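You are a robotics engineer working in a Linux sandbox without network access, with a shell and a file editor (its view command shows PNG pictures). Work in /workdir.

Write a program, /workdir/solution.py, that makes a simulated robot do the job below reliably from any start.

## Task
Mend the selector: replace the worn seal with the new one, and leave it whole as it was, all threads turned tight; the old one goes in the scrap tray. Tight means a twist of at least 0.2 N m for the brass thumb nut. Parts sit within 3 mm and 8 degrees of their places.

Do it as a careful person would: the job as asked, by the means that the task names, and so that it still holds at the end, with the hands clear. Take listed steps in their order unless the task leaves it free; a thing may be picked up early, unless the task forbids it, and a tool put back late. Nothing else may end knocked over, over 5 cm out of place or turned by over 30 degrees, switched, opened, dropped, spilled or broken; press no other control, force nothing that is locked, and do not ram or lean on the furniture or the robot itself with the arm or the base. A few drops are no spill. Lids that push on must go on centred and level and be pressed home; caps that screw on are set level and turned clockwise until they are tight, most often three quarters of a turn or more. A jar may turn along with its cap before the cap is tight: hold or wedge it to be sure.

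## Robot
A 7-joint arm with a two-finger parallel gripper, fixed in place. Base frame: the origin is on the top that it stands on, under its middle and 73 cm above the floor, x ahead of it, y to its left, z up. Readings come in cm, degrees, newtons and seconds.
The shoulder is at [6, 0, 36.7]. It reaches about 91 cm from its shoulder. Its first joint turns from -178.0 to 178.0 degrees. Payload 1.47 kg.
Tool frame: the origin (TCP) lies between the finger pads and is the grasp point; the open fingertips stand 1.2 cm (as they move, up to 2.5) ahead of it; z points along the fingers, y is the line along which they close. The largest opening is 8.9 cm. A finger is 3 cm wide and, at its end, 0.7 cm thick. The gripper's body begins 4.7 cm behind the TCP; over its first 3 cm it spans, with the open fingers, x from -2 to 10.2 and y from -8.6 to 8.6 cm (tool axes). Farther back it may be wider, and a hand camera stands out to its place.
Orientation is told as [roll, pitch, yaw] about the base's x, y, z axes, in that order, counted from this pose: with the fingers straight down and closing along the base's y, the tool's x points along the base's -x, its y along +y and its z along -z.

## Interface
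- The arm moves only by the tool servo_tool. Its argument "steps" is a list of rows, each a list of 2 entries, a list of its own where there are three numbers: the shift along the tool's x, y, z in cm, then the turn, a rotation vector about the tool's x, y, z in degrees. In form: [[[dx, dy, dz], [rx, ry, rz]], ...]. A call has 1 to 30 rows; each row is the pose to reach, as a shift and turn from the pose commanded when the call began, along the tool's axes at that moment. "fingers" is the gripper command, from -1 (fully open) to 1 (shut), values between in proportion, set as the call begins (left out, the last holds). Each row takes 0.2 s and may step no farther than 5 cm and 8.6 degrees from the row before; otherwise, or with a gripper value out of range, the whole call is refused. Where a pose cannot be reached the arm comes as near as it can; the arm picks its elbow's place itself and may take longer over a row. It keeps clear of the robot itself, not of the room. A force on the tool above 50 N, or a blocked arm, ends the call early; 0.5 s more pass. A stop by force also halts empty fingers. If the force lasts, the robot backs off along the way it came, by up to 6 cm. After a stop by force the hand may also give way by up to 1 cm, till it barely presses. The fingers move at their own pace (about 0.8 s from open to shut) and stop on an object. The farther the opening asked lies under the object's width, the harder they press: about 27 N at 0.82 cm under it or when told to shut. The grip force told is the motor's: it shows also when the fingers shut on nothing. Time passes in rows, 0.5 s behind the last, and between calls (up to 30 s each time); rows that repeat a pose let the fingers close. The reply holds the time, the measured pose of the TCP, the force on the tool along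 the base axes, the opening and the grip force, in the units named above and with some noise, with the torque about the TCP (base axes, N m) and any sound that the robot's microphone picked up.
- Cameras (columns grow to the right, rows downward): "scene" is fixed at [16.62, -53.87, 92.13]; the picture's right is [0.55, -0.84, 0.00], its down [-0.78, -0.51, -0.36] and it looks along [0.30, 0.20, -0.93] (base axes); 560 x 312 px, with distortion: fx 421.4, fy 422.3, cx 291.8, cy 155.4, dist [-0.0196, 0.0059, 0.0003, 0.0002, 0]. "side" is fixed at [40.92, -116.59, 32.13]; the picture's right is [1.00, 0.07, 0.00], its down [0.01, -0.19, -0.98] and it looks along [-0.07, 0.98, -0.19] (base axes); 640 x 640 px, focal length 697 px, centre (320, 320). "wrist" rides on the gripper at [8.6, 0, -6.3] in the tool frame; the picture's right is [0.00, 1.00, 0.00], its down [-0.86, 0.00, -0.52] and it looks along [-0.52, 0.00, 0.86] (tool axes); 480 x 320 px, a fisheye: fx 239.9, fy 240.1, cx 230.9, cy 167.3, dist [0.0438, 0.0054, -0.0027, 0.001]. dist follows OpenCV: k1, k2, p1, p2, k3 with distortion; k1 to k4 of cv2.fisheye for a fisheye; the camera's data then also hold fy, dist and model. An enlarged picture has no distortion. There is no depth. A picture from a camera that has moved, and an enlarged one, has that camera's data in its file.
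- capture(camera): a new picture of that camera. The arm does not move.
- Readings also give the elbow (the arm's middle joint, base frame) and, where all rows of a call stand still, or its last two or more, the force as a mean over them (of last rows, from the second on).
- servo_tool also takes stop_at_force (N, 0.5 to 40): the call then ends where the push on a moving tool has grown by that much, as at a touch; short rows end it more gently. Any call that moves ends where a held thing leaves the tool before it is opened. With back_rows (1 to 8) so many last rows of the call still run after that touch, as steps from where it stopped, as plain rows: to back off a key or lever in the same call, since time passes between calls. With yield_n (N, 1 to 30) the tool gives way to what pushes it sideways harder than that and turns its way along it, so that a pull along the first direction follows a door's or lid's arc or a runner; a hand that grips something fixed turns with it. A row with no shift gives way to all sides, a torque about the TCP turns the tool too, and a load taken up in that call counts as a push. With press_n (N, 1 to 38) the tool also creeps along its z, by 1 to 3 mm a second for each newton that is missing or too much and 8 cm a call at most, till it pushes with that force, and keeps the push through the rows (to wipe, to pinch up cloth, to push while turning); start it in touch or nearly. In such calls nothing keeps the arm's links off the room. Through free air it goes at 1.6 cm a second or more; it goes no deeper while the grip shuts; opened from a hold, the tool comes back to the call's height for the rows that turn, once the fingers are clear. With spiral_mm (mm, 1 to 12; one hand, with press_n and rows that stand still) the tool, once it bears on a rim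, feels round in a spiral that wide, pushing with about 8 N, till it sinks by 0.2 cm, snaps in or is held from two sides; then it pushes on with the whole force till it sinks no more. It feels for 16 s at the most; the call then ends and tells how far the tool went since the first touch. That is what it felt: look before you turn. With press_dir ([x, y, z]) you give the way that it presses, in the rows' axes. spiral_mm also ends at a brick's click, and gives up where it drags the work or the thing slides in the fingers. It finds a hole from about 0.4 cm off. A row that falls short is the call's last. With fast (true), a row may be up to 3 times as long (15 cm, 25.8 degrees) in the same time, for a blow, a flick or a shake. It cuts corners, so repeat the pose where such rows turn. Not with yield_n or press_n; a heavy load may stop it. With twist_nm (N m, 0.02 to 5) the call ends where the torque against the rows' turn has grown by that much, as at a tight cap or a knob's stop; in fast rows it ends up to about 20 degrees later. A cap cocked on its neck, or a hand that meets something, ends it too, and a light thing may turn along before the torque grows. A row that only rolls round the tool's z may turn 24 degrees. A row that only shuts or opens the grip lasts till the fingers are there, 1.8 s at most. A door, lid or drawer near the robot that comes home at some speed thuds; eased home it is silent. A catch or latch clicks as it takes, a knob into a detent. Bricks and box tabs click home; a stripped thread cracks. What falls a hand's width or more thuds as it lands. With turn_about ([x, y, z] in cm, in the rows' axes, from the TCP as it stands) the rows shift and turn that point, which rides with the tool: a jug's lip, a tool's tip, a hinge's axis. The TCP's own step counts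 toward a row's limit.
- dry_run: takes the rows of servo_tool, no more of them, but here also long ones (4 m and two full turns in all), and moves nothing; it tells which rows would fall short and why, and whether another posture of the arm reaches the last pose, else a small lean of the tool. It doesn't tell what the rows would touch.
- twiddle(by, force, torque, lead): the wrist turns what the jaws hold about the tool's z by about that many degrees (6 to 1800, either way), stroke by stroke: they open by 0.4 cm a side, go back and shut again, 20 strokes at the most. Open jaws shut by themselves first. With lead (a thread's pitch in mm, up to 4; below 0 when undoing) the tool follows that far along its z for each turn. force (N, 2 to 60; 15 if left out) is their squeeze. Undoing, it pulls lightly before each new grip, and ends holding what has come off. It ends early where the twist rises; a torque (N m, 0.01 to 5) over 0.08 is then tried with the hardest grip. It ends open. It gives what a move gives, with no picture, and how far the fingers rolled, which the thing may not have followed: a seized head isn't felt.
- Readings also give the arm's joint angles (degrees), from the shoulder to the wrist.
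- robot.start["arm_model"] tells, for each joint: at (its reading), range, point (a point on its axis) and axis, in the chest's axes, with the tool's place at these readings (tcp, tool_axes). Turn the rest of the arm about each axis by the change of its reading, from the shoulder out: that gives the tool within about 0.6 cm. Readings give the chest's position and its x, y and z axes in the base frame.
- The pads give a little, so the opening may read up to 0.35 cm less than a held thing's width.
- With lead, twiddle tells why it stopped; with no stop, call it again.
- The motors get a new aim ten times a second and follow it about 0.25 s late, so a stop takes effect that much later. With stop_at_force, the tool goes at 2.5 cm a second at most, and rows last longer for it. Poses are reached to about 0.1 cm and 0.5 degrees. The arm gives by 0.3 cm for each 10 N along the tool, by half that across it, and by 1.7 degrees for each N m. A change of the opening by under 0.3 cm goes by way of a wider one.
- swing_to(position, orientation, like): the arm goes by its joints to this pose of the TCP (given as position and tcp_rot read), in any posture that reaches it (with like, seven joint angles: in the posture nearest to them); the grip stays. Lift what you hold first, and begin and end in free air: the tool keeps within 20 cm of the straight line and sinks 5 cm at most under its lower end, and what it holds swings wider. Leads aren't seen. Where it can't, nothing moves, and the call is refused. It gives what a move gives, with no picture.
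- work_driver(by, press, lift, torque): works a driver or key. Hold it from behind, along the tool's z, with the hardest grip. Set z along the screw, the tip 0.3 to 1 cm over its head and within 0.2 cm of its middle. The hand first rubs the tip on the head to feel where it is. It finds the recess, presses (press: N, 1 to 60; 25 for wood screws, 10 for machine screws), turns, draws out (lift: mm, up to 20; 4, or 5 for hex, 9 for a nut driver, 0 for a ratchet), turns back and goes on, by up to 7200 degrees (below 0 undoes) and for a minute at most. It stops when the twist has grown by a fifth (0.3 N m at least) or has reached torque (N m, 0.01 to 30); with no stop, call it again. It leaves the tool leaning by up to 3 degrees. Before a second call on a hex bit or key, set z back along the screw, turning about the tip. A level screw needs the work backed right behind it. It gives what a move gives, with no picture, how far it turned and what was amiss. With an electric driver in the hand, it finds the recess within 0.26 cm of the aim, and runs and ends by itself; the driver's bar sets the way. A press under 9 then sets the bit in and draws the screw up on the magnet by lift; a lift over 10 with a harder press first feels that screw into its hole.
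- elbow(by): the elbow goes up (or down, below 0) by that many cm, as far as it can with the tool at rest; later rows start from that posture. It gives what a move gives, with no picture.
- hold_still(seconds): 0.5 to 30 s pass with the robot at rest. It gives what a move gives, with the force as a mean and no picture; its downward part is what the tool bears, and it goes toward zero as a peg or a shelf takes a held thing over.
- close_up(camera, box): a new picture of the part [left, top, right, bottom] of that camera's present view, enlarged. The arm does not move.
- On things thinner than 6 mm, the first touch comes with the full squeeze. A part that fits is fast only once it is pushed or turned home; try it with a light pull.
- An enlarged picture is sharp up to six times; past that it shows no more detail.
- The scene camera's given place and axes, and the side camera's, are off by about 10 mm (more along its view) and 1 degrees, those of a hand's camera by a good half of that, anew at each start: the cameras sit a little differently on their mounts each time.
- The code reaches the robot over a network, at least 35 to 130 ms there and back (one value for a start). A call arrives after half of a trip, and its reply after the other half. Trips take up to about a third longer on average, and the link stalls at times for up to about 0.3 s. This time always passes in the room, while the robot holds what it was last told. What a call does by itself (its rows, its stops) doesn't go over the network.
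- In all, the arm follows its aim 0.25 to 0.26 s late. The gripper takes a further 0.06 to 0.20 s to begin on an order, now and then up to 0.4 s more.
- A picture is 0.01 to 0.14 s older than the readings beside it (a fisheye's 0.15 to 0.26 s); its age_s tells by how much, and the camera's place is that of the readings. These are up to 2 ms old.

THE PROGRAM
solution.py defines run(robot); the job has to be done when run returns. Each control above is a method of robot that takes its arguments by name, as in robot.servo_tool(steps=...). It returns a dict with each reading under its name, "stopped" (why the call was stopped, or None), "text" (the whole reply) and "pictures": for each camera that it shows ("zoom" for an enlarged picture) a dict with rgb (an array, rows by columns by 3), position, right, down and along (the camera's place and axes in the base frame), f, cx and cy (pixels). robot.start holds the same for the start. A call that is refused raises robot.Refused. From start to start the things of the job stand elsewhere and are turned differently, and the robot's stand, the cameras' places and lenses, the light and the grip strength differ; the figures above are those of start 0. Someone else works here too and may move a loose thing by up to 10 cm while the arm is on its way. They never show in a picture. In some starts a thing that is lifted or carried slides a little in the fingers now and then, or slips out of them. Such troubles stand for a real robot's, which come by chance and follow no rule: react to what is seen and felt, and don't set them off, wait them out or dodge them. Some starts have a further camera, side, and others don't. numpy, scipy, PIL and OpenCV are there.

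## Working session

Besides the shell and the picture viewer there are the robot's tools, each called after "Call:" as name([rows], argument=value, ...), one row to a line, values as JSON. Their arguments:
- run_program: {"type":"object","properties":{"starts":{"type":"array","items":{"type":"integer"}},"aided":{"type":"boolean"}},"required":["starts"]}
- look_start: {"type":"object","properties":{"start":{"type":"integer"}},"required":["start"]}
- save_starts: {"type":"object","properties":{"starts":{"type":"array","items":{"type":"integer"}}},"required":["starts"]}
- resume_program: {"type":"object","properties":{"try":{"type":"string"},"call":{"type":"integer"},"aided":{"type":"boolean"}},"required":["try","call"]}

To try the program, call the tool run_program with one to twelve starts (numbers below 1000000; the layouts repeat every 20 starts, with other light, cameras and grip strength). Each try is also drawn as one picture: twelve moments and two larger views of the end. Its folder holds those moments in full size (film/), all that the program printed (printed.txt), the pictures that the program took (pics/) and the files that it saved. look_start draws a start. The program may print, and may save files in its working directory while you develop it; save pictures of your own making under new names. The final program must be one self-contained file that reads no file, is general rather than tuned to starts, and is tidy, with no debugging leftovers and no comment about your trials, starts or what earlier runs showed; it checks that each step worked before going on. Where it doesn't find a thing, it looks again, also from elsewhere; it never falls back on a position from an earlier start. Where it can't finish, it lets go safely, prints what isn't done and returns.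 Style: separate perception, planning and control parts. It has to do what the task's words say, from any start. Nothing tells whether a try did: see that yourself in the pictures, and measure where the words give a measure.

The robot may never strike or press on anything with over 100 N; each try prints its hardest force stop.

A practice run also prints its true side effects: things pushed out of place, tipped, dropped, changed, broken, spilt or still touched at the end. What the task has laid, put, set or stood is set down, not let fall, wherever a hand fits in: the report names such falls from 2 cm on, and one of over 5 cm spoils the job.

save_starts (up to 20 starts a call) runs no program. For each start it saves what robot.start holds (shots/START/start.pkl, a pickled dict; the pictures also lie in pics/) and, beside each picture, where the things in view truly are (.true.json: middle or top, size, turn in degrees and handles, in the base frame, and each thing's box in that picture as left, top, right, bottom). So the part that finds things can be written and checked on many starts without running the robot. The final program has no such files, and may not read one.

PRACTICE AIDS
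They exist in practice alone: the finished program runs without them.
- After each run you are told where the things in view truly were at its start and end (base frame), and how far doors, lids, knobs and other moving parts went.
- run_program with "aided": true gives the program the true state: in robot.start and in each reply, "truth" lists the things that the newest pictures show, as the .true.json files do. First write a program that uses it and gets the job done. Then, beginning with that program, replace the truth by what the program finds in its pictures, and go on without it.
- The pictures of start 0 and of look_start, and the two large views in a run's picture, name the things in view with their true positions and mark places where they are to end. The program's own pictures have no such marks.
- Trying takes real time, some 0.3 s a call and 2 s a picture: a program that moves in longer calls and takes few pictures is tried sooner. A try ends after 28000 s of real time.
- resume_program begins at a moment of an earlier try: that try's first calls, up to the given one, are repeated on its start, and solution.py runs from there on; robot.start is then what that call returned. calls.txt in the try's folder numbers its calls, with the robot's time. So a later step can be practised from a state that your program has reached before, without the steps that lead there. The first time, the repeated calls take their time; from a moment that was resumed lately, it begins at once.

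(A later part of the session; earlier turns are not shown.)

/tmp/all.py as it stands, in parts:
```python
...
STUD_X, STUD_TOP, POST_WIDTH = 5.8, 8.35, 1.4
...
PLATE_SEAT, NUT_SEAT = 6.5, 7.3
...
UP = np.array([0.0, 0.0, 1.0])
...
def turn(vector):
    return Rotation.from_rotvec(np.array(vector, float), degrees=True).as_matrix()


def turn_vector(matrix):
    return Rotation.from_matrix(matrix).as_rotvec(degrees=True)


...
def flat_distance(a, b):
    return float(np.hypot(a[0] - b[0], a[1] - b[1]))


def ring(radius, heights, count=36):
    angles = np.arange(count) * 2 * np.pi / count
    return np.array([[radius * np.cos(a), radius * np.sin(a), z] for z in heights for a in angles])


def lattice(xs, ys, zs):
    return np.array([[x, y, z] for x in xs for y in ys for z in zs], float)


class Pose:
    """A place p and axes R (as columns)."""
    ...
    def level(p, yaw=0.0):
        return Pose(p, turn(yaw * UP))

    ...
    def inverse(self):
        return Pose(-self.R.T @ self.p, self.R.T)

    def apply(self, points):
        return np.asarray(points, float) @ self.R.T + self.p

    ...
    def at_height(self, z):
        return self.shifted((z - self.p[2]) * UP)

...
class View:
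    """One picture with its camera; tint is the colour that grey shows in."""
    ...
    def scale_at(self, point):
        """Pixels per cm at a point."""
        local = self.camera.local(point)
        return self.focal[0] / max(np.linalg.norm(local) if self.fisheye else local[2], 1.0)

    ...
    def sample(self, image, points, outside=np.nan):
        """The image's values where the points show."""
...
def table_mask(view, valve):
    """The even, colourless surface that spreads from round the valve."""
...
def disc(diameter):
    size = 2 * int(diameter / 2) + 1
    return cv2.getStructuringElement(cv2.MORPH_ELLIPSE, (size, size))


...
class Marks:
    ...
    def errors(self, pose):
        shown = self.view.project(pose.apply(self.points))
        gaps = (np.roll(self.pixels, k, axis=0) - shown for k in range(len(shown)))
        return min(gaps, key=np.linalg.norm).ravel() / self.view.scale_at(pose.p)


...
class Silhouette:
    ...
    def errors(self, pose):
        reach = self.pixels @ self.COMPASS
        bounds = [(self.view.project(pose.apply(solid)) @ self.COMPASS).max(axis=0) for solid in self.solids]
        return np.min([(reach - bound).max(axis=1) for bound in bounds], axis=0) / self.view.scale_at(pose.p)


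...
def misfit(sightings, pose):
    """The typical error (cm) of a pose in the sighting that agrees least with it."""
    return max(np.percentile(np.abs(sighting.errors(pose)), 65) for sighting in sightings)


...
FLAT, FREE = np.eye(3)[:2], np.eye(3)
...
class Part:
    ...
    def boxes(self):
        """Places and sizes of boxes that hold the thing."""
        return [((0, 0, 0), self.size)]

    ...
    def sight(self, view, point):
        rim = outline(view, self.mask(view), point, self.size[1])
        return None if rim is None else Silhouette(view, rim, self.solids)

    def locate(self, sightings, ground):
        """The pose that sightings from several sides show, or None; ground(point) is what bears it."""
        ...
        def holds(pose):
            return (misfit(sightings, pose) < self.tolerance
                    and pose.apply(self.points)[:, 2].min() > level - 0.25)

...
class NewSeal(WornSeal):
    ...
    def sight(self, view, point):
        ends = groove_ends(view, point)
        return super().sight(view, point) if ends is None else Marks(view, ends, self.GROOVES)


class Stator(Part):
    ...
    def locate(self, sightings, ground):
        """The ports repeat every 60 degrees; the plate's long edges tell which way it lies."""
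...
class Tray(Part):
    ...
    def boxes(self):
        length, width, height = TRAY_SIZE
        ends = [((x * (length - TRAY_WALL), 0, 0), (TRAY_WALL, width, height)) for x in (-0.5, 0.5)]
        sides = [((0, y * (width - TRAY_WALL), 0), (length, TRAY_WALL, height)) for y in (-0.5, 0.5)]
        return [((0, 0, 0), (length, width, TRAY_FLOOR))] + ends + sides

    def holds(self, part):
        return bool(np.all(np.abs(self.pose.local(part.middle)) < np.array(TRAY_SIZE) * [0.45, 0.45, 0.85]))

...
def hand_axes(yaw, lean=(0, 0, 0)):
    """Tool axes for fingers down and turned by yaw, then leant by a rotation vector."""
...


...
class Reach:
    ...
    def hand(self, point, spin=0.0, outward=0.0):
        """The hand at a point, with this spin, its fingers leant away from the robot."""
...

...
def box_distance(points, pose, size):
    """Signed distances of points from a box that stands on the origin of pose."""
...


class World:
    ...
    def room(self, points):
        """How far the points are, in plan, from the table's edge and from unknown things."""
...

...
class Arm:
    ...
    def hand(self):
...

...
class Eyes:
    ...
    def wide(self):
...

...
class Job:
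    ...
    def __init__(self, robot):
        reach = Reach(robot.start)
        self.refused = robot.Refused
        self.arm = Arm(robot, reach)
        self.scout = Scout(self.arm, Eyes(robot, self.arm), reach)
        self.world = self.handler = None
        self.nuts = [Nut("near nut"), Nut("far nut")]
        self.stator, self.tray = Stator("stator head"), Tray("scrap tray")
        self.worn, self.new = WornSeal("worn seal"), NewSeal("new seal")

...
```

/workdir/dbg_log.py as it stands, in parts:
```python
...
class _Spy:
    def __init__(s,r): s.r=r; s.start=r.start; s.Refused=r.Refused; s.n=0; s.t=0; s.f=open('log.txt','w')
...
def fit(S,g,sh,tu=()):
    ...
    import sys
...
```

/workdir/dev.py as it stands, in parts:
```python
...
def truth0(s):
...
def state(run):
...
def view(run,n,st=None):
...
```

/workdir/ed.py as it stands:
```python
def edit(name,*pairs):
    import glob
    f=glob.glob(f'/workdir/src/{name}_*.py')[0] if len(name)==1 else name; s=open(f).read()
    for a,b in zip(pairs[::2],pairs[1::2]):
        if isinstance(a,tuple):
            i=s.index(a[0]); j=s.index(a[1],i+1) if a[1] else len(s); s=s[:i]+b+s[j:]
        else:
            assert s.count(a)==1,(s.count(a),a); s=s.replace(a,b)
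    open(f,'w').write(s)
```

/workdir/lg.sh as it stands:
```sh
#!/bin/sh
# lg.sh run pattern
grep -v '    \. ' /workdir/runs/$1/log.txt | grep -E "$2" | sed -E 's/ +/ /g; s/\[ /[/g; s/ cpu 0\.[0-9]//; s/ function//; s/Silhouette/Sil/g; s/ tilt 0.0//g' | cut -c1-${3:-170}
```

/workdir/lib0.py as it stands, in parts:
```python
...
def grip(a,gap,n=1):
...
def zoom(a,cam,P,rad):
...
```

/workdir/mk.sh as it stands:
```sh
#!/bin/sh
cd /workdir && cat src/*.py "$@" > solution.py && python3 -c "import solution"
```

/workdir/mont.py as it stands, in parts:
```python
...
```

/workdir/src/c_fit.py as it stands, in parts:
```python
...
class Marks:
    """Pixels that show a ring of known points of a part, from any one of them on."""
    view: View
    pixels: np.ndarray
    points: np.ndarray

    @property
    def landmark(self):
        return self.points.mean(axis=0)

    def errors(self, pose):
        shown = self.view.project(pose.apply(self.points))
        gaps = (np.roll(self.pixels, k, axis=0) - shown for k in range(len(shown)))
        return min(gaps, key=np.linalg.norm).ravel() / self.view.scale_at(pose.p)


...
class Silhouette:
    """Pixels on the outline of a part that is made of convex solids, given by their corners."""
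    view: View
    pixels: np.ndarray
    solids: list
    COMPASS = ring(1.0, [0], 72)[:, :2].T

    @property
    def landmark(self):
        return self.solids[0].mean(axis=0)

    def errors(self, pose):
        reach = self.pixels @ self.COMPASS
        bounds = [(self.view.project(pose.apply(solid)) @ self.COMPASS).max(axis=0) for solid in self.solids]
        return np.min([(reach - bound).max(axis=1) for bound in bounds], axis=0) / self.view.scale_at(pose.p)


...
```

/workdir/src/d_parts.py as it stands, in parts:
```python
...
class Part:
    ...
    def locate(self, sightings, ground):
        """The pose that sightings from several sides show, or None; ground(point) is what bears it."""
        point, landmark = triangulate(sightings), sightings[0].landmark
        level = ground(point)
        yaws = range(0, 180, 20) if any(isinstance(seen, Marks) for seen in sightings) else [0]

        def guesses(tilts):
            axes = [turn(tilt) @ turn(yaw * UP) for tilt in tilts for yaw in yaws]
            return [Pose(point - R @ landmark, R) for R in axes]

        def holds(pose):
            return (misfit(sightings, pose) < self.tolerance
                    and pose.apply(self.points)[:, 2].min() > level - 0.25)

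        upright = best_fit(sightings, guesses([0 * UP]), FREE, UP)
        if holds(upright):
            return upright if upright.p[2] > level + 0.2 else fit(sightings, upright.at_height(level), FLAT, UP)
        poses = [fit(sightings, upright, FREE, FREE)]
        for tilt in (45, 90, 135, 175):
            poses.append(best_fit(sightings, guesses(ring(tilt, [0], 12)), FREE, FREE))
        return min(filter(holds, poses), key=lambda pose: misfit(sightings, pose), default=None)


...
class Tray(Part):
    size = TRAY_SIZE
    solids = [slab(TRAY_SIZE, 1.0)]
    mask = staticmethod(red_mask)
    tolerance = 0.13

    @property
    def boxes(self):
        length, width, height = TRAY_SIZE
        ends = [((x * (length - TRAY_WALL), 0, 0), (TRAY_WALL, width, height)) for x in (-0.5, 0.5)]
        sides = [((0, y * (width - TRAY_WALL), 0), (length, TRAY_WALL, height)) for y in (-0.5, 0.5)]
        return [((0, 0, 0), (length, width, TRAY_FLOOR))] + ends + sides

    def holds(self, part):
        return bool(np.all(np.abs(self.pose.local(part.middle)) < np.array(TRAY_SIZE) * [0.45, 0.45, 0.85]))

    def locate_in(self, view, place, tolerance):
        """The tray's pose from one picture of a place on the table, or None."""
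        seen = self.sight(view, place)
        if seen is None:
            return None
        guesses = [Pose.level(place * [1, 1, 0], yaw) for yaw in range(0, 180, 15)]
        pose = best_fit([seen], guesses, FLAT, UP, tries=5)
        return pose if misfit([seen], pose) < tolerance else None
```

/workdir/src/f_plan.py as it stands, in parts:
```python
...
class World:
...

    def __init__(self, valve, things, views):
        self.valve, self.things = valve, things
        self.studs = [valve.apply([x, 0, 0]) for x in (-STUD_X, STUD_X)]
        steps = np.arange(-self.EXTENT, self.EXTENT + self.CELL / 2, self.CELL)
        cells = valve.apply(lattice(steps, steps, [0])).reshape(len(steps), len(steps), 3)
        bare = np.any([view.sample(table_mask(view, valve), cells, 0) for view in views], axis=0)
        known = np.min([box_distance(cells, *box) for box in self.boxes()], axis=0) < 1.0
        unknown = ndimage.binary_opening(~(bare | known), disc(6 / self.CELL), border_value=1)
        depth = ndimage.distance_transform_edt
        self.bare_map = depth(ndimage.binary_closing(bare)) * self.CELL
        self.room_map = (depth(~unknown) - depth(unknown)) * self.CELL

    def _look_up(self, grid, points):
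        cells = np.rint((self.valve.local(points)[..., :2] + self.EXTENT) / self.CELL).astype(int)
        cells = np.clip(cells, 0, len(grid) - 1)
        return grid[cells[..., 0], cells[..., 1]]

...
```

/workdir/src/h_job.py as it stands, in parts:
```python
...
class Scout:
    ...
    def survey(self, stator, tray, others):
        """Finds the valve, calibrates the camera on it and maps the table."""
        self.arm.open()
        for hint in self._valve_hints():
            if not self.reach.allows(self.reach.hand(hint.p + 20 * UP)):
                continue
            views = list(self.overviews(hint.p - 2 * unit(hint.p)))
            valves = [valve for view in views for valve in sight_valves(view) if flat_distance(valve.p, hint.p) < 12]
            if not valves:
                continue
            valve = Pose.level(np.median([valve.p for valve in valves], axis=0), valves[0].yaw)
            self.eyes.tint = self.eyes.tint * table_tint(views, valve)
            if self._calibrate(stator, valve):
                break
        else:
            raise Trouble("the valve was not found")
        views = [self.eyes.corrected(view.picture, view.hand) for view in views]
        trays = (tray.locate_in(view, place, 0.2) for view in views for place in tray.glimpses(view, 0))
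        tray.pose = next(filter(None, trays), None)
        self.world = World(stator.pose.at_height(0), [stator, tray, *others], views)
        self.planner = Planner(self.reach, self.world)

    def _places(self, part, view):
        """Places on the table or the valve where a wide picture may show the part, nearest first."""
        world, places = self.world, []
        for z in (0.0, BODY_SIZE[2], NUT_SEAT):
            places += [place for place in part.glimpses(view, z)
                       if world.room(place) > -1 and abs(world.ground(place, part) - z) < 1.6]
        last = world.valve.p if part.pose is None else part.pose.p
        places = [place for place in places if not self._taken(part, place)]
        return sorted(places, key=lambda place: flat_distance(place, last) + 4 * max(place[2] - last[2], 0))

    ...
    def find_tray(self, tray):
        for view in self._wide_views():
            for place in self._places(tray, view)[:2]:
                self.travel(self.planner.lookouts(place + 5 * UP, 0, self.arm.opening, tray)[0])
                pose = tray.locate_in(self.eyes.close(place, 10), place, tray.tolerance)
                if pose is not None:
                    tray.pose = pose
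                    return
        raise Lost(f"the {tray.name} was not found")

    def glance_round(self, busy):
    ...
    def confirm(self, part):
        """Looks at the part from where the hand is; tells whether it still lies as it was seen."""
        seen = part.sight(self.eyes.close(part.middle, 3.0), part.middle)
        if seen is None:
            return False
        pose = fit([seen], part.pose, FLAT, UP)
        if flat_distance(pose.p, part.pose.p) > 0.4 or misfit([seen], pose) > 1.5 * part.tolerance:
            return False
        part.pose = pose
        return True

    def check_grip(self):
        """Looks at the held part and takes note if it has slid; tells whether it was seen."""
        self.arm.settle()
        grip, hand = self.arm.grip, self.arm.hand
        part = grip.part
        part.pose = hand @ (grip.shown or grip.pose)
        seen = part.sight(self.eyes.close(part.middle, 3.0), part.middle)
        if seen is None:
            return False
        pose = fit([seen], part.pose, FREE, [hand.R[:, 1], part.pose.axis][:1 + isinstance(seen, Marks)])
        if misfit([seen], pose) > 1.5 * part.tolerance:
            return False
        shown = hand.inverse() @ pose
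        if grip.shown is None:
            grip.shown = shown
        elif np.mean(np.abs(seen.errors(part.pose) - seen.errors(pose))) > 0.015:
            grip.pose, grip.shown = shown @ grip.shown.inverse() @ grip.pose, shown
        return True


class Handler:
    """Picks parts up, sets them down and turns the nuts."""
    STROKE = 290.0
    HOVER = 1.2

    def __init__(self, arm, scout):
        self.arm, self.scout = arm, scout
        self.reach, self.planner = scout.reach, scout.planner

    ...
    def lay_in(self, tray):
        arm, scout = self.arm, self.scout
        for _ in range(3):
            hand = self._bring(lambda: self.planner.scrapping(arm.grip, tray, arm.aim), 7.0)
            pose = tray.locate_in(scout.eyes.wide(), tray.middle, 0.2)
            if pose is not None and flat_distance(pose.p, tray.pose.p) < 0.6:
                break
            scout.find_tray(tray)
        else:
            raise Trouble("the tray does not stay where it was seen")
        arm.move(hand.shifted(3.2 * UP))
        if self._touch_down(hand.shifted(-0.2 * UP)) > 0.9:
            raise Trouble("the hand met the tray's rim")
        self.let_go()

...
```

```bash
cd /workdir && cat runs/017_start2/pics/017_zoom.json; echo; cat > t3.py <<'E'
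from dev import *
import sys
for run,s in (('017_start2',2),('017_start4',4)):
    zs=[int(os.path.basename(f)[:3]) for f in sorted(glob.glob(f'runs/{run}/pics/*.png')) if ('zoom' in f or 'wrist' in f) and '000_' not in f]
    V=[view(run,n) for n in zs]
    print([np.round(Rotation.from_matrix(v.hand.R@hand_axes(0).T).as_euler('xyz',degrees=True),3).tolist() for v in V[:5]])
    G=[View(v.picture).camera for v in V]
    m0=V[0].hand.inverse()@G[0]
    def res(x):
        m=m0@Pose(x[:3],turn(x[3:6])); out=[]
        for v,g in zip(V,G):
            c=v.hand@m
            out.append(np.r_[c.p+x[6:9]-g.p, turn_vector(turn(x[9:12])@c.R@g.R.T)])
        return np.array(out)
    x=least_squares(lambda x:np.r_[res(x).ravel(),1e-2*x],np.zeros(12)).x
    print(x); print(res(x).std(0)); print(np.c_[zs,res(x)][:12])
E
python3 t3.py
```

```text
{"position": [45.72, -25.17, 21.41], "right": [0.8413, -0.5405, 0.0024], "down": [-0.4641, -0.72, 0.516], "along": [-0.2771, -0.4352, -0.8566], "f": 724.4, "cx": 249.8, "cy": 183.1, "age_s": 0.182}
[[-0.0, 0.1, 18.7], [0.2, 0.0, 138.5], [0.3, 0.1, -101.5], [0.1, 0.1, -122.8], [-0.2, 0.0, -172.6]]
[-0.08  -0.664  0.997  0.071  0.386 -0.695  0.019  0.105  1.231 -0.005 -0.036 -0.767]
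[0.016 0.015 0.017 0.037 0.029 0.033]
[[ 5.    -0.007  0.013  0.033 -0.054  0.021  0.028]
 [ 9.    -0.023  0.018  0.008 -0.024  0.028  0.03 ]
 [13.    -0.003  0.028  0.013  0.012 -0.011 -0.022]
 [17.     0.024 -0.012  0.023  0.024 -0.027 -0.046]
 [20.     0.018 -0.021 -0.002  0.008  0.022 -0.038]
 [24.    -0.016 -0.01   0.028 -0.015 -0.011 -0.06 ]
 [27.    -0.001  0.009 -0.017  0.021  0.008  0.018]
 [31.     0.016  0.017 -0.022  0.059  0.007  0.033]
 [35.    -0.004  0.002 -0.012 -0.041  0.037  0.037]
 [36.    -0.004  0.002 -0.012 -0.041  0.037  0.037]
 [40.    -0.008 -0.006  0.013  0.024 -0.003  0.025]
 [43.     0.012  0.004  0.003  0.045  0.023  0.004]]
[[0.0, 0.2, 16.8], [0.1, 0.2, 136.7], [0.3, 0.2, -103.5], [-0.1, 0.1, -122.0], [-0.2, -0.2, -172.1]]
[-0.075  0.026  0.087  0.136  0.012  0.    -0.093  0.04   0.063 -0.    -0.112  0.029]
[0.016 0.02  0.013 0.028 0.024 0.028]
[[ 5.    -0.007 -0.012  0.002 -0.029  0.022  0.035]
 [ 9.     0.022  0.039  0.022 -0.006 -0.034  0.021]
 [13.    -0.003  0.006  0.012 -0.037 -0.04  -0.037]
 [17.    -0.001 -0.019 -0.012  0.031  0.037  0.06 ]
 [20.    -0.013  0.017 -0.024 -0.034 -0.005  0.027]
 [24.     0.019  0.003 -0.022  0.025  0.005  0.02 ]
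 [27.    -0.006 -0.042  0.014 -0.006 -0.02  -0.044]
 [31.     0.027  0.003  0.01  -0.036  0.015  0.031]
 [35.    -0.013 -0.019  0.006  0.014 -0.031  0.012]
 [36.    -0.013 -0.019  0.006  0.014 -0.031  0.012]
 [43.    -0.016  0.008 -0.02   0.006  0.04   0.023]
 [47.    -0.004 -0.012 -0.01   0.017 -0.01   0.011]]
```

```bash
cd /workdir && cat > t3.py <<'E'
from dev import *
import sys
for run,s in (('017_start2',2),('017_start4',4)):
    m,tint,valve=state(run)
    zs=[int(os.path.basename(f)[:3]) for f in sorted(glob.glob(f'runs/{run}/pics/*zoom.png'))]
    st=Stator('s'); guess=valve.at_height(PLATE_SEAT)
    S=[st.sight(view(run,n),guess.apply(UP)) for n in zs[:6]]
    ns=NewSeal('n'); T=truth0(s)['new seal']['centre']
    N=[x for x in (ns.sight(view(run,n),np.array(T)) for n in zs[6:]) if isinstance(x,Marks)][-2:]
    p=ns.locate(N,lambda p:0).at_height(0)
    for x in S+N: x.view.given=View(x.view.picture).camera; x.view.f0=x.view.focal.copy()
    names='mx my mz rx ry rz sx sy syaw nx ny nyaw bx by brx bry f nz sz r'.split()
    for base in ('hand','given'):
      for extra in ([],['nz'],['f'],['nz','r'],['bx','by'],['bx','by','brx','bry'],['nz','brx','bry']):
        idx=list(range(12))+[names.index(e) for e in extra]
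        m0=m if base=='hand' else S[0].view.given.inverse()@S[0].view.hand@m
        def res(y):
            x=np.zeros(len(names)); x[idx]=y
            mm=m0@Pose(x[:3],turn(x[3:6])); out=[]
            P=Pose.level(guess.p+[x[6],x[7],x[18]],guess.yaw+x[8]); Q=Pose.level(p.p+[x[9],x[10],x[17]],p.yaw+x[11])
            for a in S+N:
                b=a.view.hand if base=='hand' else a.view.given
                b=Pose(b.p,turn([x[14],x[15],0])@b.R)
                a.view.camera=b@mm; a.view.focal=a.view.f0*(1+x[16]/100)
                if len(a.points)==6: a.points=ring(1.1+x[19],[3.0],6)
                out.append(a.errors(P if len(a.points)==6 else Q))
            return out
        r=least_squares(lambda y:np.r_[np.concatenate(res(y)),1e-3*y],np.zeros(len(idx)))
        print(run,base,extra,r.x[:8],r.x[12:],np.array([np.sqrt(np.mean(e**2)) for e in res(r.x)]))
E
python3 t3.py
```

```text
017_start2 hand [] [ 0.001 -0.008  0.018 -0.029 -0.001  0.036 -0.004 -0.001] [] [0.008 0.005 0.006 0.011 0.01  0.017 0.023 0.029]
017_start2 hand ['nz'] [ 0.     0.001 -0.002 -0.008 -0.001  0.037 -0.003 -0.001] [0.142] [0.011 0.008 0.005 0.007 0.007 0.014 0.008 0.007]
017_start2 hand ['f'] [ 0.002  0.025 -0.071  0.099 -0.009  0.038 -0.004 -0.   ] [0.784] [0.009 0.009 0.007 0.012 0.012 0.018 0.021 0.025]
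017_start2 hand ['nz', 'r'] [ 0.     0.006 -0.009  0.01  -0.001  0.037 -0.002 -0.001] [0.147 0.004] [0.011 0.006 0.003 0.007 0.005 0.014 0.008 0.007]
017_start2 hand ['bx', 'by'] [ 0.001 -0.008  0.018 -0.029 -0.001  0.036 -0.004 -0.001] [0. 0.] [0.008 0.005 0.006 0.011 0.01  0.017 0.023 0.029]
017_start2 hand ['bx', 'by', 'brx', 'bry'] [-0.02  -0.067  0.031 -0.272  0.086  0.11   0.019 -0.012] [ 0.    -0.    -0.119 -0.281] [0.01  0.004 0.004 0.013 0.008 0.013 0.023 0.029]
017_start2 hand ['nz', 'brx', 'bry'] [-0.032 -0.04   0.007 -0.174  0.135  0.147  0.019 -0.003] [ 0.142 -0.013 -0.264] [0.011 0.006 0.005 0.009 0.004 0.011 0.008 0.006]
017_start2 given [] [-0.063 -0.117  0.012 -0.103  0.083  0.105  0.013  0.102] [] [0.003 0.013 0.004 0.016 0.012 0.013 0.014 0.017]
017_start2 given ['nz'] [-0.063 -0.113  0.001 -0.093  0.083  0.106  0.014  0.102] [0.075] [0.002 0.011 0.004 0.013 0.014 0.014 0.008 0.007]
017_start2 given ['f'] [-0.061 -0.077 -0.094  0.049  0.074  0.107  0.014  0.102] [0.937] [0.004 0.012 0.003 0.016 0.013 0.012 0.012 0.012]
017_start2 given ['nz', 'r'] [-0.063 -0.111 -0.001 -0.088  0.083  0.106  0.014  0.102] [0.077 0.001] [0.002 0.011 0.004 0.012 0.014 0.014 0.008 0.007]
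017_start2 given ['bx', 'by'] [-0.063 -0.117  0.012 -0.103  0.083  0.105  0.013  0.102] [0. 0.] [0.003 0.013 0.004 0.016 0.012 0.013 0.014 0.017]
017_start2 given ['bx', 'by', 'brx', 'bry'] [-0.036 -0.085  0.01   0.035 -0.025  0.027 -0.032  0.103] [-0.     0.     0.003  0.209] [0.006 0.006 0.004 0.013 0.005 0.007 0.013 0.015]
017_start2 given ['nz', 'brx', 'bry'] [-0.044 -0.078  0.001  0.058  0.007  0.048 -0.028  0.112] [0.069 0.044 0.191] [0.005 0.007 0.003 0.011 0.008 0.006 0.009 0.008]
017_start4 hand [] [-0.002 -0.005  0.01  -0.005  0.007 -0.024  0.    -0.   ] [] [0.011 0.01  0.004 0.01  0.008 0.002 0.007 0.007]
017_start4 hand ['nz'] [-0.002 -0.005  0.007 -0.004  0.007 -0.025  0.    -0.   ] [0.022] [0.011 0.01  0.004 0.009 0.007 0.002 0.006 0.006]
017_start4 hand ['f'] [-0.     0.023 -0.094  0.088  0.001 -0.018 -0.    -0.   ] [0.755] [0.01  0.009 0.002 0.009 0.007 0.002 0.006 0.007]
017_start4 hand ['nz', 'r'] [-0.001 -0.003  0.005  0.001  0.007 -0.024  0.    -0.001] [0.023 0.001] [0.011 0.01  0.004 0.009 0.007 0.002 0.006 0.006]
017_start4 hand ['bx', 'by'] [-0.002 -0.005  0.01  -0.005  0.007 -0.024  0.    -0.   ] [0. 0.] [0.011 0.01  0.004 0.01  0.008 0.002 0.007 0.007]
017_start4 hand ['bx', 'by', 'brx', 'bry'] [-0.027  0.063 -0.007  0.242  0.11   0.048 -0.011  0.026] [-0.     0.     0.312  0.12 ] [0.007 0.003 0.002 0.008 0.003 0.006 0.008 0.009]
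017_start4 hand ['nz', 'brx', 'bry'] [-0.029  0.067 -0.013  0.257  0.121  0.056 -0.011  0.027] [0.035 0.334 0.122] [0.007 0.003 0.003 0.007 0.003 0.007 0.007 0.007]
017_start4 given [] [-0.125 -0.002  0.026  0.033  0.111 -0.038 -0.073  0.05 ] [] [0.007 0.004 0.005 0.011 0.011 0.009 0.014 0.015]
017_start4 given ['nz'] [-0.125 -0.002  0.024  0.034  0.11  -0.038 -0.073  0.05 ] [0.016] [0.007 0.004 0.005 0.01  0.011 0.009 0.014 0.014]
017_start4 given ['f'] [-0.124  0.016 -0.042  0.095  0.106 -0.034 -0.074  0.05 ] [0.498] [0.006 0.004 0.004 0.011 0.011 0.009 0.014 0.014]
017_start4 given ['nz', 'r'] [-0.125 -0.003  0.027  0.03   0.111 -0.038 -0.074  0.05 ] [ 0.014 -0.001] [0.007 0.004 0.005 0.011 0.011 0.009 0.014 0.014]
017_start4 given ['bx', 'by'] [-0.125 -0.002  0.026  0.033  0.111 -0.038 -0.073  0.05 ] [0. 0.] [0.007 0.004 0.005 0.011 0.011 0.009 0.014 0.015]
017_start4 given ['bx', 'by', 'brx', 'bry'] [-0.12   0.033  0.026  0.175  0.091 -0.057 -0.099  0.074] [-0.     0.     0.117  0.127] [0.003 0.003 0.002 0.006 0.005 0.003 0.015 0.015]
017_start4 given ['nz', 'brx', 'bry'] [-0.122  0.035  0.022  0.178  0.098 -0.053 -0.098  0.076] [0.028 0.128 0.123] [0.003 0.003 0.002 0.006 0.005 0.003 0.015 0.015]
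```

```bash
cd /workdir && cat > e1.py <<'E'
from ed import edit
edit('d',
"""        if holds(upright):
            return upright if upright.p[2] > level + 0.2 else fit(sightings, upright.at_height(level), FLAT, UP)
""","""        if holds(upright):
            return upright
""",
"level - 0.25)","level - 0.3)",
"def locate_in(self, view, place, tolerance):","def locate_in(self, view, place):",
"return pose if misfit([seen], pose) < tolerance else None","return pose if misfit([seen], pose) < self.tolerance + 2.2 / view.scale_at(place) else None",
"tolerance = 0.13","tolerance = 0.1")
edit('f',("    def __init__(self, valve, things, views):","    def _look_up"),
'''    def __init__(self, valve, things):
        self.valve, self.things = valve, things
        self.studs = [valve.apply([x, 0, 0]) for x in (-STUD_X, STUD_X)]
        steps = np.arange(-self.EXTENT, self.EXTENT + self.CELL / 2, self.CELL)
        self.cells = valve.apply(lattice(steps, steps, [0])).reshape(len(steps), len(steps), 3)
        self.seen_bare, self.explained = np.zeros((2, len(steps), len(steps)), bool)
        self.bare_map = self.room_map = None

    def map_table(self, views):
        """Adds the bare table in these pictures, and what the known things cover, to the map."""
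        for view in views:
            self.seen_bare |= view.sample(table_mask(view, self.valve), self.cells, 0) > 0
        self.explained |= np.min([box_distance(self.cells, *box) for box in self.boxes()], axis=0) < 1.0
        unknown = ndimage.binary_opening(~(self.seen_bare | self.explained), disc(6 / self.CELL), border_value=1)
        depth = ndimage.distance_transform_edt
        self.bare_map = depth(ndimage.binary_closing(self.seen_bare)) * self.CELL
        self.room_map = (depth(~unknown) - depth(unknown)) * self.CELL

''')
edit('h',
"tray.locate_in(view, place, 0.2) for","tray.locate_in(view, place) for",
"[stator, tray, *others], views)\n","[stator, tray, *others])\n        self.world.map_table(views)\n",
"if world.room(place) > -1 and","if world.room(place) > -0.6 * part.size[1] and",
"place, tray.tolerance)","place)",
"""                    tray.pose = pose
                    return
""","""                    tray.pose = pose
                    self.world.map_table([self.eyes.wide()])
                    return
""",
"tray.middle, 0.2)","tray.middle)",
"""        pose = fit([seen], part.pose, FLAT, UP)
        if flat_distance(pose.p, part.pose.p) > 0.4 or""","""        across_sight = np.linalg.svd([part.middle - seen.view.camera.p])[2][1:]
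        pose = fit([seen], part.pose, across_sight, UP)
        if np.linalg.norm(pose.p - part.pose.p) > 0.35 or""",
("        pose = fit([seen], part.pose, FREE, [hand.R[:, 1]","class Handler"),
'''        freedoms = [(UP, ()), (FREE, hand.R[:, 1])]      # an outline hardly shows depth: first try a sag
        if isinstance(seen, Marks):
            freedoms = [(FREE, [hand.R[:, 1], part.pose.axis])]
        poses = (fit([seen], part.pose, *freedom) for freedom in freedoms)
        pose = next((pose for pose in poses if misfit([seen], pose) < 1.3 * part.tolerance), None)
        if pose is None:
            return False
        shown = hand.inverse() @ pose
        if grip.shown is None:
            grip.shown = shown
        elif np.mean(np.abs(seen.errors(part.pose) - seen.errors(pose))) > seen.NOISE:
            grip.pose, grip.shown = shown @ grip.shown.inverse() @ grip.pose, shown
        return True


''')
edit('c',"    points: np.ndarray\n","    points: np.ndarray\n    NOISE = 0.015\n","    solids: list\n","    solids: list\n    NOISE = 0.04\n")
E
python3 e1.py && ./mk.sh dbg_log.py
```

```text
(no output)
```

Call:
run_program(starts=[2,4])

```text
start 2: the program ran to its end; ended at 926 s after 538 calls; force stops 0; side effects: none; picture: runs/018_start2/film.png
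truly, at the start (base frame, cm): new seal middle [39.9, -16.3, 0.6], turned -136.0 degrees; stator head middle [41.4, -32.2, 8.0], turned -45.0 degrees; brass thumb nut middle [37.3, -28.1, 8.1], turned -45.0 degrees; brass thumb nut middle [45.5, -36.3, 8.1], turned -45.0 degrees; worn seal middle [41.4, -32.2, 5.9], turned -45.0 degrees; scrap tray top [57.5, -37.2, 0.4], turned -48.0 degrees; scrap tray middle [57.5, -37.2, 1.4], turned -48.0 degrees
truly, at the end (base frame, cm): new seal middle [41.4, -32.2, 5.9], turned 138.0 degrees; stator head middle [41.4, -32.2, 8.0], turned -45.0 degrees; brass thumb nut middle [37.3, -28.1, 8.0], turned 8.0 degrees; brass thumb nut middle [38.6, -43.6, 0.8], turned -40.0 degrees; worn seal middle [57.7, -37.2, 1.0], turned 6.0 degrees; scrap tray top [57.5, -37.2, 0.4], turned -48.0 degrees; scrap tray middle [57.5, -37.2, 1.4], turned -48.0 degrees; leaflet middle [65.7, -17.1, 13.3], turned -47.0 degrees
the near nut does not come up; trying again
the stator head is not held straight; trying again
the far nut is not held straight; trying again
there is no room to set the far nut down; trying again
the far nut is not held straight; trying again
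there is no room to set the far nut down; trying again
the far nut is not held straight; trying again
there is no room to set the far nut down; trying again
the far nut is not held straight; trying again
there is no room to set the far nut down; trying again
the far nut is not held straight; trying again
there is no room to set the far nut down; trying again
Stopped: there is no room to set the far nut down. Not done: screw the far nut on; tighten the near nut; tighten the far nut.

start 4: the program ran to its end; ended at 505 s after 313 calls; force stops 0; side effects: none; picture: runs/018_start4/film.png
truly, at the start (base frame, cm): new seal middle [47.7, -28.4, 0.6], turned -164.0 degrees; stator head middle [44.9, -35.7, 8.0], turned -45.0 degrees; brass thumb nut middle [40.8, -31.6, 8.1], turned -45.0 degrees; brass thumb nut middle [49.0, -39.8, 8.1], turned -45.0 degrees; worn seal middle [44.9, -35.7, 5.9], turned -45.0 degrees; scrap tray top [55.8, -47.8, 0.4], turned 47.0 degrees; leaflet middle [55.3, -11.0, 13.3], turned -36.0 degrees
truly, at the end (base frame, cm): new seal middle [47.7, -28.4, 0.6], turned -164.0 degrees; stator head middle [44.9, -35.7, 8.0], turned -45.0 degrees; brass thumb nut middle [20.1, -27.5, 0.8], turned -41.0 degrees; brass thumb nut middle [49.0, -39.8, 8.1], turned -45.0 degrees; worn seal middle [44.9, -35.7, 5.9], turned -45.0 degrees; scrap tray top [55.8, -47.8, 0.4], turned 47.0 degrees; leaflet middle [55.3, -11.0, 13.3], turned -36.0 degrees; pipette tip middle [15.9, 7.4, 3.0], turned -45.0 degrees; scrap tray middle [55.8, -47.8, 1.4], turned 47.0 degrees; pipette tip middle [18.7, 10.3, 3.0], turned -45.0 degrees; reagent tube middle [21.6, 13.1, 3.2], turned -45.0 degrees
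the near nut slipped out of the fingers; trying again
the near nut slipped out of the fingers; trying again
there is no room to set the near nut down; trying again
there is no room to set the near nut down; trying again
there is no room to set the near nut down; trying again
Stopped: the near nut slipped out of the fingers. Not done: take the near nut off; take the far nut off; lift the stator head off; put the worn seal in the scrap tray; fit the new seal; put the stator head back; screw the near nut on; screw the far nut on; tighten the near nut; tighten the far nut.
```

```bash
cd /workdir && ./lg.sh 018_start2 'fit d|check_grip|confirm|RAISED|start_nut|run_down|seat |_touch|locate ' 160 | head -120
```

```text
 36 49.1 locate [[Marks Marks]] -> P([-12.189 10.239 0.065] yaw 88.9) 0.025
 58 85.4 locate [[Sil Sil]] -> P([-5.789 0.069 9.385] yaw 168.6 tilt 175.6) 0.043
 62 93.5 fit d [-0.015 -0.035 -0.017] rot [-0.497 0.002 0.348] mis 0.021 chg 0.027
 62 93.5 confirm [near nut:P([-5.829 0.058 9.382] yaw 168.0 tilt 175.6)] -> True
 67 99.6 fit d [-0.01 0.027 -0.009] rot [-17.662 0.065 12.367] mis 0.021 chg 0.012
 67 99.6 confirm [near nut:P([-5.807 0.038 9.38 ] yaw 146.4 tilt 175.6)] -> True
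 69 101.3 check_grip [] -> True pose [-0.423 -0.001 1.768] sl 120.6 yaw -81.4 shown [-0.417 -0.001 1.764] sl 120.6 yaw -81.4
 71 103.8 pick RAISED Trouble('the near nut does not come up')
 79 116.6 locate [[Sil Sil]] -> P([-5.769 0.041 7.319] yaw 42.6) 0.044
149 229.9 fit d [-0.01 0.009 -0.009] rot [-0.039 -0.02 11.311] mis 0.037 chg 0.012
149 229.9 confirm [near nut:P([-5.787 0.002 7.988] yaw 33.6)] -> True
151 231.6 check_grip [] -> True pose [-0.005 -0.001 2.842] sl 0.2 yaw 114.1 shown [-0.005 -0.001 2.845] sl 0.2 yaw 114.1
156 244.0 check_grip [] -> True pose [-0.005 -0.001 2.842] sl 0.2 yaw 114.1 shown [-0.005 -0.001 2.845] sl 0.2 yaw 114.1
157 246.8 _touch_down [P([-6.01 -9.994 2.839] yaw 0.0 tilt 179.8)] -> 0.101
166 258.3 locate [[Sil Sil]] -> P([-5.957 -9.979 0.056] yaw 47.3) 0.045
172 266.1 locate [[Sil Sil]] -> P([5.802 -0.014 7.324] yaw 44.9) 0.024
242 380.8 fit d [0.018 -0.032 0.017] rot [0.022 -0. 12.593] mis 0.029 chg 0.028
242 380.8 confirm [far nut:P([5.768 -0.017 7.937] yaw 32.3)] -> True
244 382.5 check_grip [] -> True pose [0.053 0. 2.813] sl 0.1 yaw 115.1 shown [0.053 0. 2.81 ] sl 0.1 yaw 115.1
249 394.7 check_grip [] -> True pose [0.053 0. 2.813] sl 0.1 yaw 115.1 shown [0.053 0. 2.81 ] sl 0.1 yaw 115.1
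250 397.4 _touch_down [P([5.949 -9.999 2.808] yaw 0.0 tilt 179.9)] -> 0.072
259 408.8 locate [[Sil Sil]] -> P([5.967 -9.987 0.051] yaw 39.7) 0.044
265 416.9 locate [[Marks Marks]] -> P([0.048 -0.029 6.559] yaw 60.4) 0.011
269 421.9 fit d [-0.025 0.013 -0.016] rot [-0. 0. -0.052] mis 0.001 chg 0.026
269 421.9 confirm [stator head:P([0.023 -0.043 6.575] yaw 0.4)] -> True
274 428.0 fit d [0.004 -0.002 0.004] rot [0. -0. 0.104] mis 0.003 chg 0.005
274 428.0 confirm [stator head:P([0.028 -0.041 6.571] yaw 0.3)] -> True
276 429.7 check_grip [] -> True pose [0.026 0. 3.549] sl 0.1 yaw 2.3 shown [0.006 0.008 3.555] sl 0.2 yaw 2.2
280 439.9 check_grip [] -> True pose [0.026 0. 3.549] sl 0.1 yaw 2.3 shown [0.006 0.008 3.555] sl 0.2 yaw 2.2
281 442.8 _touch_down [P([-18.015 -3.994 3.55 ] yaw -30.0 tilt 179.9)] -> 0.070
290 454.1 locate [[Marks Marks]] -> P([-17.955 -4.042 0.061] yaw 87.9) 0.011
296 462.0 locate [[Sil Sil]] -> P([-0.027 -0.019 5.283] yaw 46.8) 0.02
300 467.7 fit d [-0.016 -0.003 -0.011] rot [0.002 0.002 1.381] mis 0.014 chg 0.012
300 467.7 confirm [worn seal:P([-0.044 -0.017 5.293] yaw 45.4)] -> True
305 473.8 fit d [-0.006 -0.041 -0.005] rot [0.02 0.02 11.286] mis 0.021 chg 0.028
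305 473.8 confirm [worn seal:P([-0.052 0.024 5.299] yaw 34.1)] -> True
307 475.5 check_grip [] -> True pose [0.023 0.001 2.741] sl 0.1 yaw -31.3 shown [0.023 0.001 2.751] sl 0.1 yaw -31.3
311 484.8 check_grip [] -> True pose [0.023 0.001 2.741] sl 0.1 yaw -31.3 shown [0.023 0.001 2.751] sl 0.1 yaw -31.3
314 492.4 _touch_down [P([15.048 7.884 3.144] yaw 54.1 tilt 180.0)] -> 0.006
323 503.5 locate [[Sil Sil]] -> P([15.115 7.978 0.43 ] yaw 43.4) 0.039
329 513.1 locate [[Marks Marks]] -> P([-12.205 10.252 0.041] yaw 88.6) 0.012
333 518.4 fit d [-0.012 -0.001 -0.008] rot [-0.001 -0. -0.262] mis 0.006 chg 0.010
333 518.4 confirm [new seal:P([-12.217 10.249 0.049] yaw 88.8)] -> True
338 524.7 fit d [-0.014 0.025 -0.013] rot [0. 0. 0.09] mis 0.005 chg 0.024
338 524.7 confirm [new seal:P([-12.222 10.221 0.062] yaw 88.7)] -> True
340 526.4 check_grip [] -> True pose [0.021 0.001 2.788] sl 0.2 yaw -69.6 shown [0.106 0.004 2.717] sl 0.9 yaw -69.7
344 536.4 check_grip [] -> True pose [0.021 0.001 2.788] sl 0.2 yaw -69.6 shown [0.106 0.004 2.717] sl 0.9 yaw -69.7
345 540.3 _touch_down [P([-0.01 0.012 8.089] yaw -69.5 tilt 179.8)] -> 0.061
347 542.9 seat [[P([0. 0. 5.3] yaw 0.0) P([0. 0. 5.3] yaw 180.0)] 1.800] -> None
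354 551.8 locate [[Marks Marks]] -> P([0.041 0.004 5.374] yaw -176.5) 0.007
360 560.4 locate [[Marks Marks]] -> P([-24.702 -0.829 0.045] yaw 87.7) 0.004
364 566.6 fit d [-0.009 0.003 -0.006] rot [-0.002 0. -0.011] mis 0.002 chg 0.008
364 566.6 confirm [stator head:P([-24.71 -0.833 0.052] yaw -32.3)] -> True
369 573.2 fit d [0.001 0.013 0.001] rot [-0.022 0. -0.126] mis 0.007 chg 0.009
369 573.2 confirm [stator head:P([-24.709 -0.846 0.051] yaw -32.2)] -> True
371 574.9 check_grip [] -> True pose [0.254 0. 3.487] sl 9.9 yaw 35.7 shown [0.237 0.008 3.48 ] sl 9.4 yaw 35.6
372 577.5 seat RAISED BadGrip('the stator head is not held straight')
376 584.1 check_grip [] -> True pose [0.254 0. 3.487] sl 9.9 yaw 35.7 shown [0.237 0.008 3.48 ] sl 9.4 yaw 35.6
377 587.0 _touch_down [P([-21.651 0.002 3.485] yaw 0.0 tilt 170.1)] -> 0.035
386 600.9 locate [[Marks Marks]] -> P([-21.941 0.026 0.07 ] yaw -154.8) 0.008
390 606.1 fit d [0.01 0.019 0.006] rot [-0. 0. -0.004] mis 0.001 chg 0.018
390 606.1 confirm [stator head:P([-21.93 0.008 0.063] yaw -34.8)] -> True
395 612.7 fit d [0. 0.011 0. ] rot [-0. 0. -0.005] mis 0.002 chg 0.007
395 612.7 confirm [stator head:P([-21.929 -0.003 0.063] yaw -34.8)] -> True
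397 614.4 check_grip [] -> True pose [-0.061 -0.003 3.587] sl 0.2 yaw 39.8 shown [-0.048 0.001 3.577] sl 0.3 yaw 39.7
401 624.0 check_grip [] -> False pose [-0.061 -0.003 3.587] sl 0.2 yaw 39.8 shown [-0.048 0.001 3.577] sl 0.3 yaw 39.7
402 629.3 _touch_down [P([0.047 0.045 10.089] yaw 39.8 tilt 179.8)] -> 0.071
404 631.9 seat [[P([0. 0. 6.5] yaw 0.0)] 2.850] -> None
411 640.7 locate [[Marks Marks]] -> None None
418 650.8 locate [[Marks Marks]] -> P([0.017 0.017 6.523] yaw 180.0) 0.004
424 658.7 locate [[Sil Sil]] -> P([-5.952 -10.001 0.069] yaw 48.3) 0.055
428 664.0 fit d [-0.027 -0.004 -0.018] rot [0.02 -0.02 11.22] mis 0.029 chg 0.021
428 664.0 confirm [near nut:P([-5.977 -9.992 0.086] yaw 37.0)] -> True
433 670.1 fit d [-0.017 -0.004 -0.016] rot [-0.005 0.005 -2.902] mis 0.021 chg 0.017
433 670.1 confirm [near nut:P([-5.993 -9.984 0.103] yaw 39.9)] -> True
435 671.8 check_grip [] -> True pose [-0.012 -0.001 2.777] sl 0.1 yaw -50.8 shown [-0.012 -0.001 2.784] sl 0.1 yaw -50.8
439 682.5 check_grip [] -> True pose [-0.012 -0.001 2.777] sl 0.1 yaw -50.8 shown [-0.012 -0.001 2.784] sl 0.1 yaw -50.8
440 685.9 _touch_down [P([-5.81 0.004 10.696] yaw 148.0 tilt 180.0)] -> 0.054
445 698.3 start_nut [near nut:P([-5.81 -0.03 9.506] yaw -161.1 tilt 0.1) [37.259 -28.087 0. ]] -> None
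491 785.5 run_down [near nut:P([-5.832 0.001 7.913] yaw -91.4 tilt 0.1) [37.259 -28.087 0. ]] -> None
498 795.7 locate [[Sil Sil]] -> P([-5.788 0.015 7.285] yaw 41.9) 0.038
504 803.4 locate [[Sil Sil]] -> P([6.137 -10.235 1.99 ] yaw 2.2 tilt 159.2) 0.031
508 808.9 fit d [-0.082 -0.072 -0.062] rot [6.512 -0. -17.892] mis 0.032 chg 0.056
508 808.9 confirm [far nut:P([6.135 -10.113 2.02 ] yaw 21.2 tilt 159.2)] -> True
513 815.0 fit d [0.063 0.078 0.054] rot [-7.643 0. 20.998] mis 0.033 chg 0.037
513 815.0 confirm [far nut:P([6.12 -10.222 1.991] yaw -1.1 tilt 159.2)] -> True
515 816.7 check_grip [] -> True pose [-0.225 0.016 1.279] sl 139.2 yaw -57.4 shown [-0.225 0.016 1.278] sl 139.2 yaw -57.4
516 819.2 start_nut RAISED BadGrip('the far nut is not held straight')
517 821.4 parking RAISED Trouble('there is no room to set the far nut down')
517 821.4 park RAISED Trouble('there is no room to set the far nut down')
518 826.6 start_nut RAISED BadGrip('the far nut is not held straight')
519 828.9 parking RAISED Trouble('there is no room to set the far nut down')
519 828.9 park RAISED Trouble('there is no room to set the far nut down')
520 834.5 start_nut RAISED BadGrip('the far nut is not held straight')
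521 836.7 parking RAISED Trouble('there is no room to set the far nut down')
521 836.7 park RAISED Trouble('there is no room to set the far nut down')
522 842.2 start_nut RAISED BadGrip('the far nut is not held straight')
523 844.4 parking RAISED Trouble('there is no room to set the far nut down')
523 844.4 park RAISED Trouble('there is no room to set the far nut down')
524 849.9 start_nut RAISED BadGrip('the far nut is not held straight')
525 852.1 parking RAISED Trouble('there is no room to set the far nut down')
525 852.1 park RAISED Trouble('there is no room to set the far nut down')
526 857.6 parking RAISED Trouble('there is no room to set the far nut down')
526 857.6 park RAISED Trouble('there is no room to set the far nut down')
```

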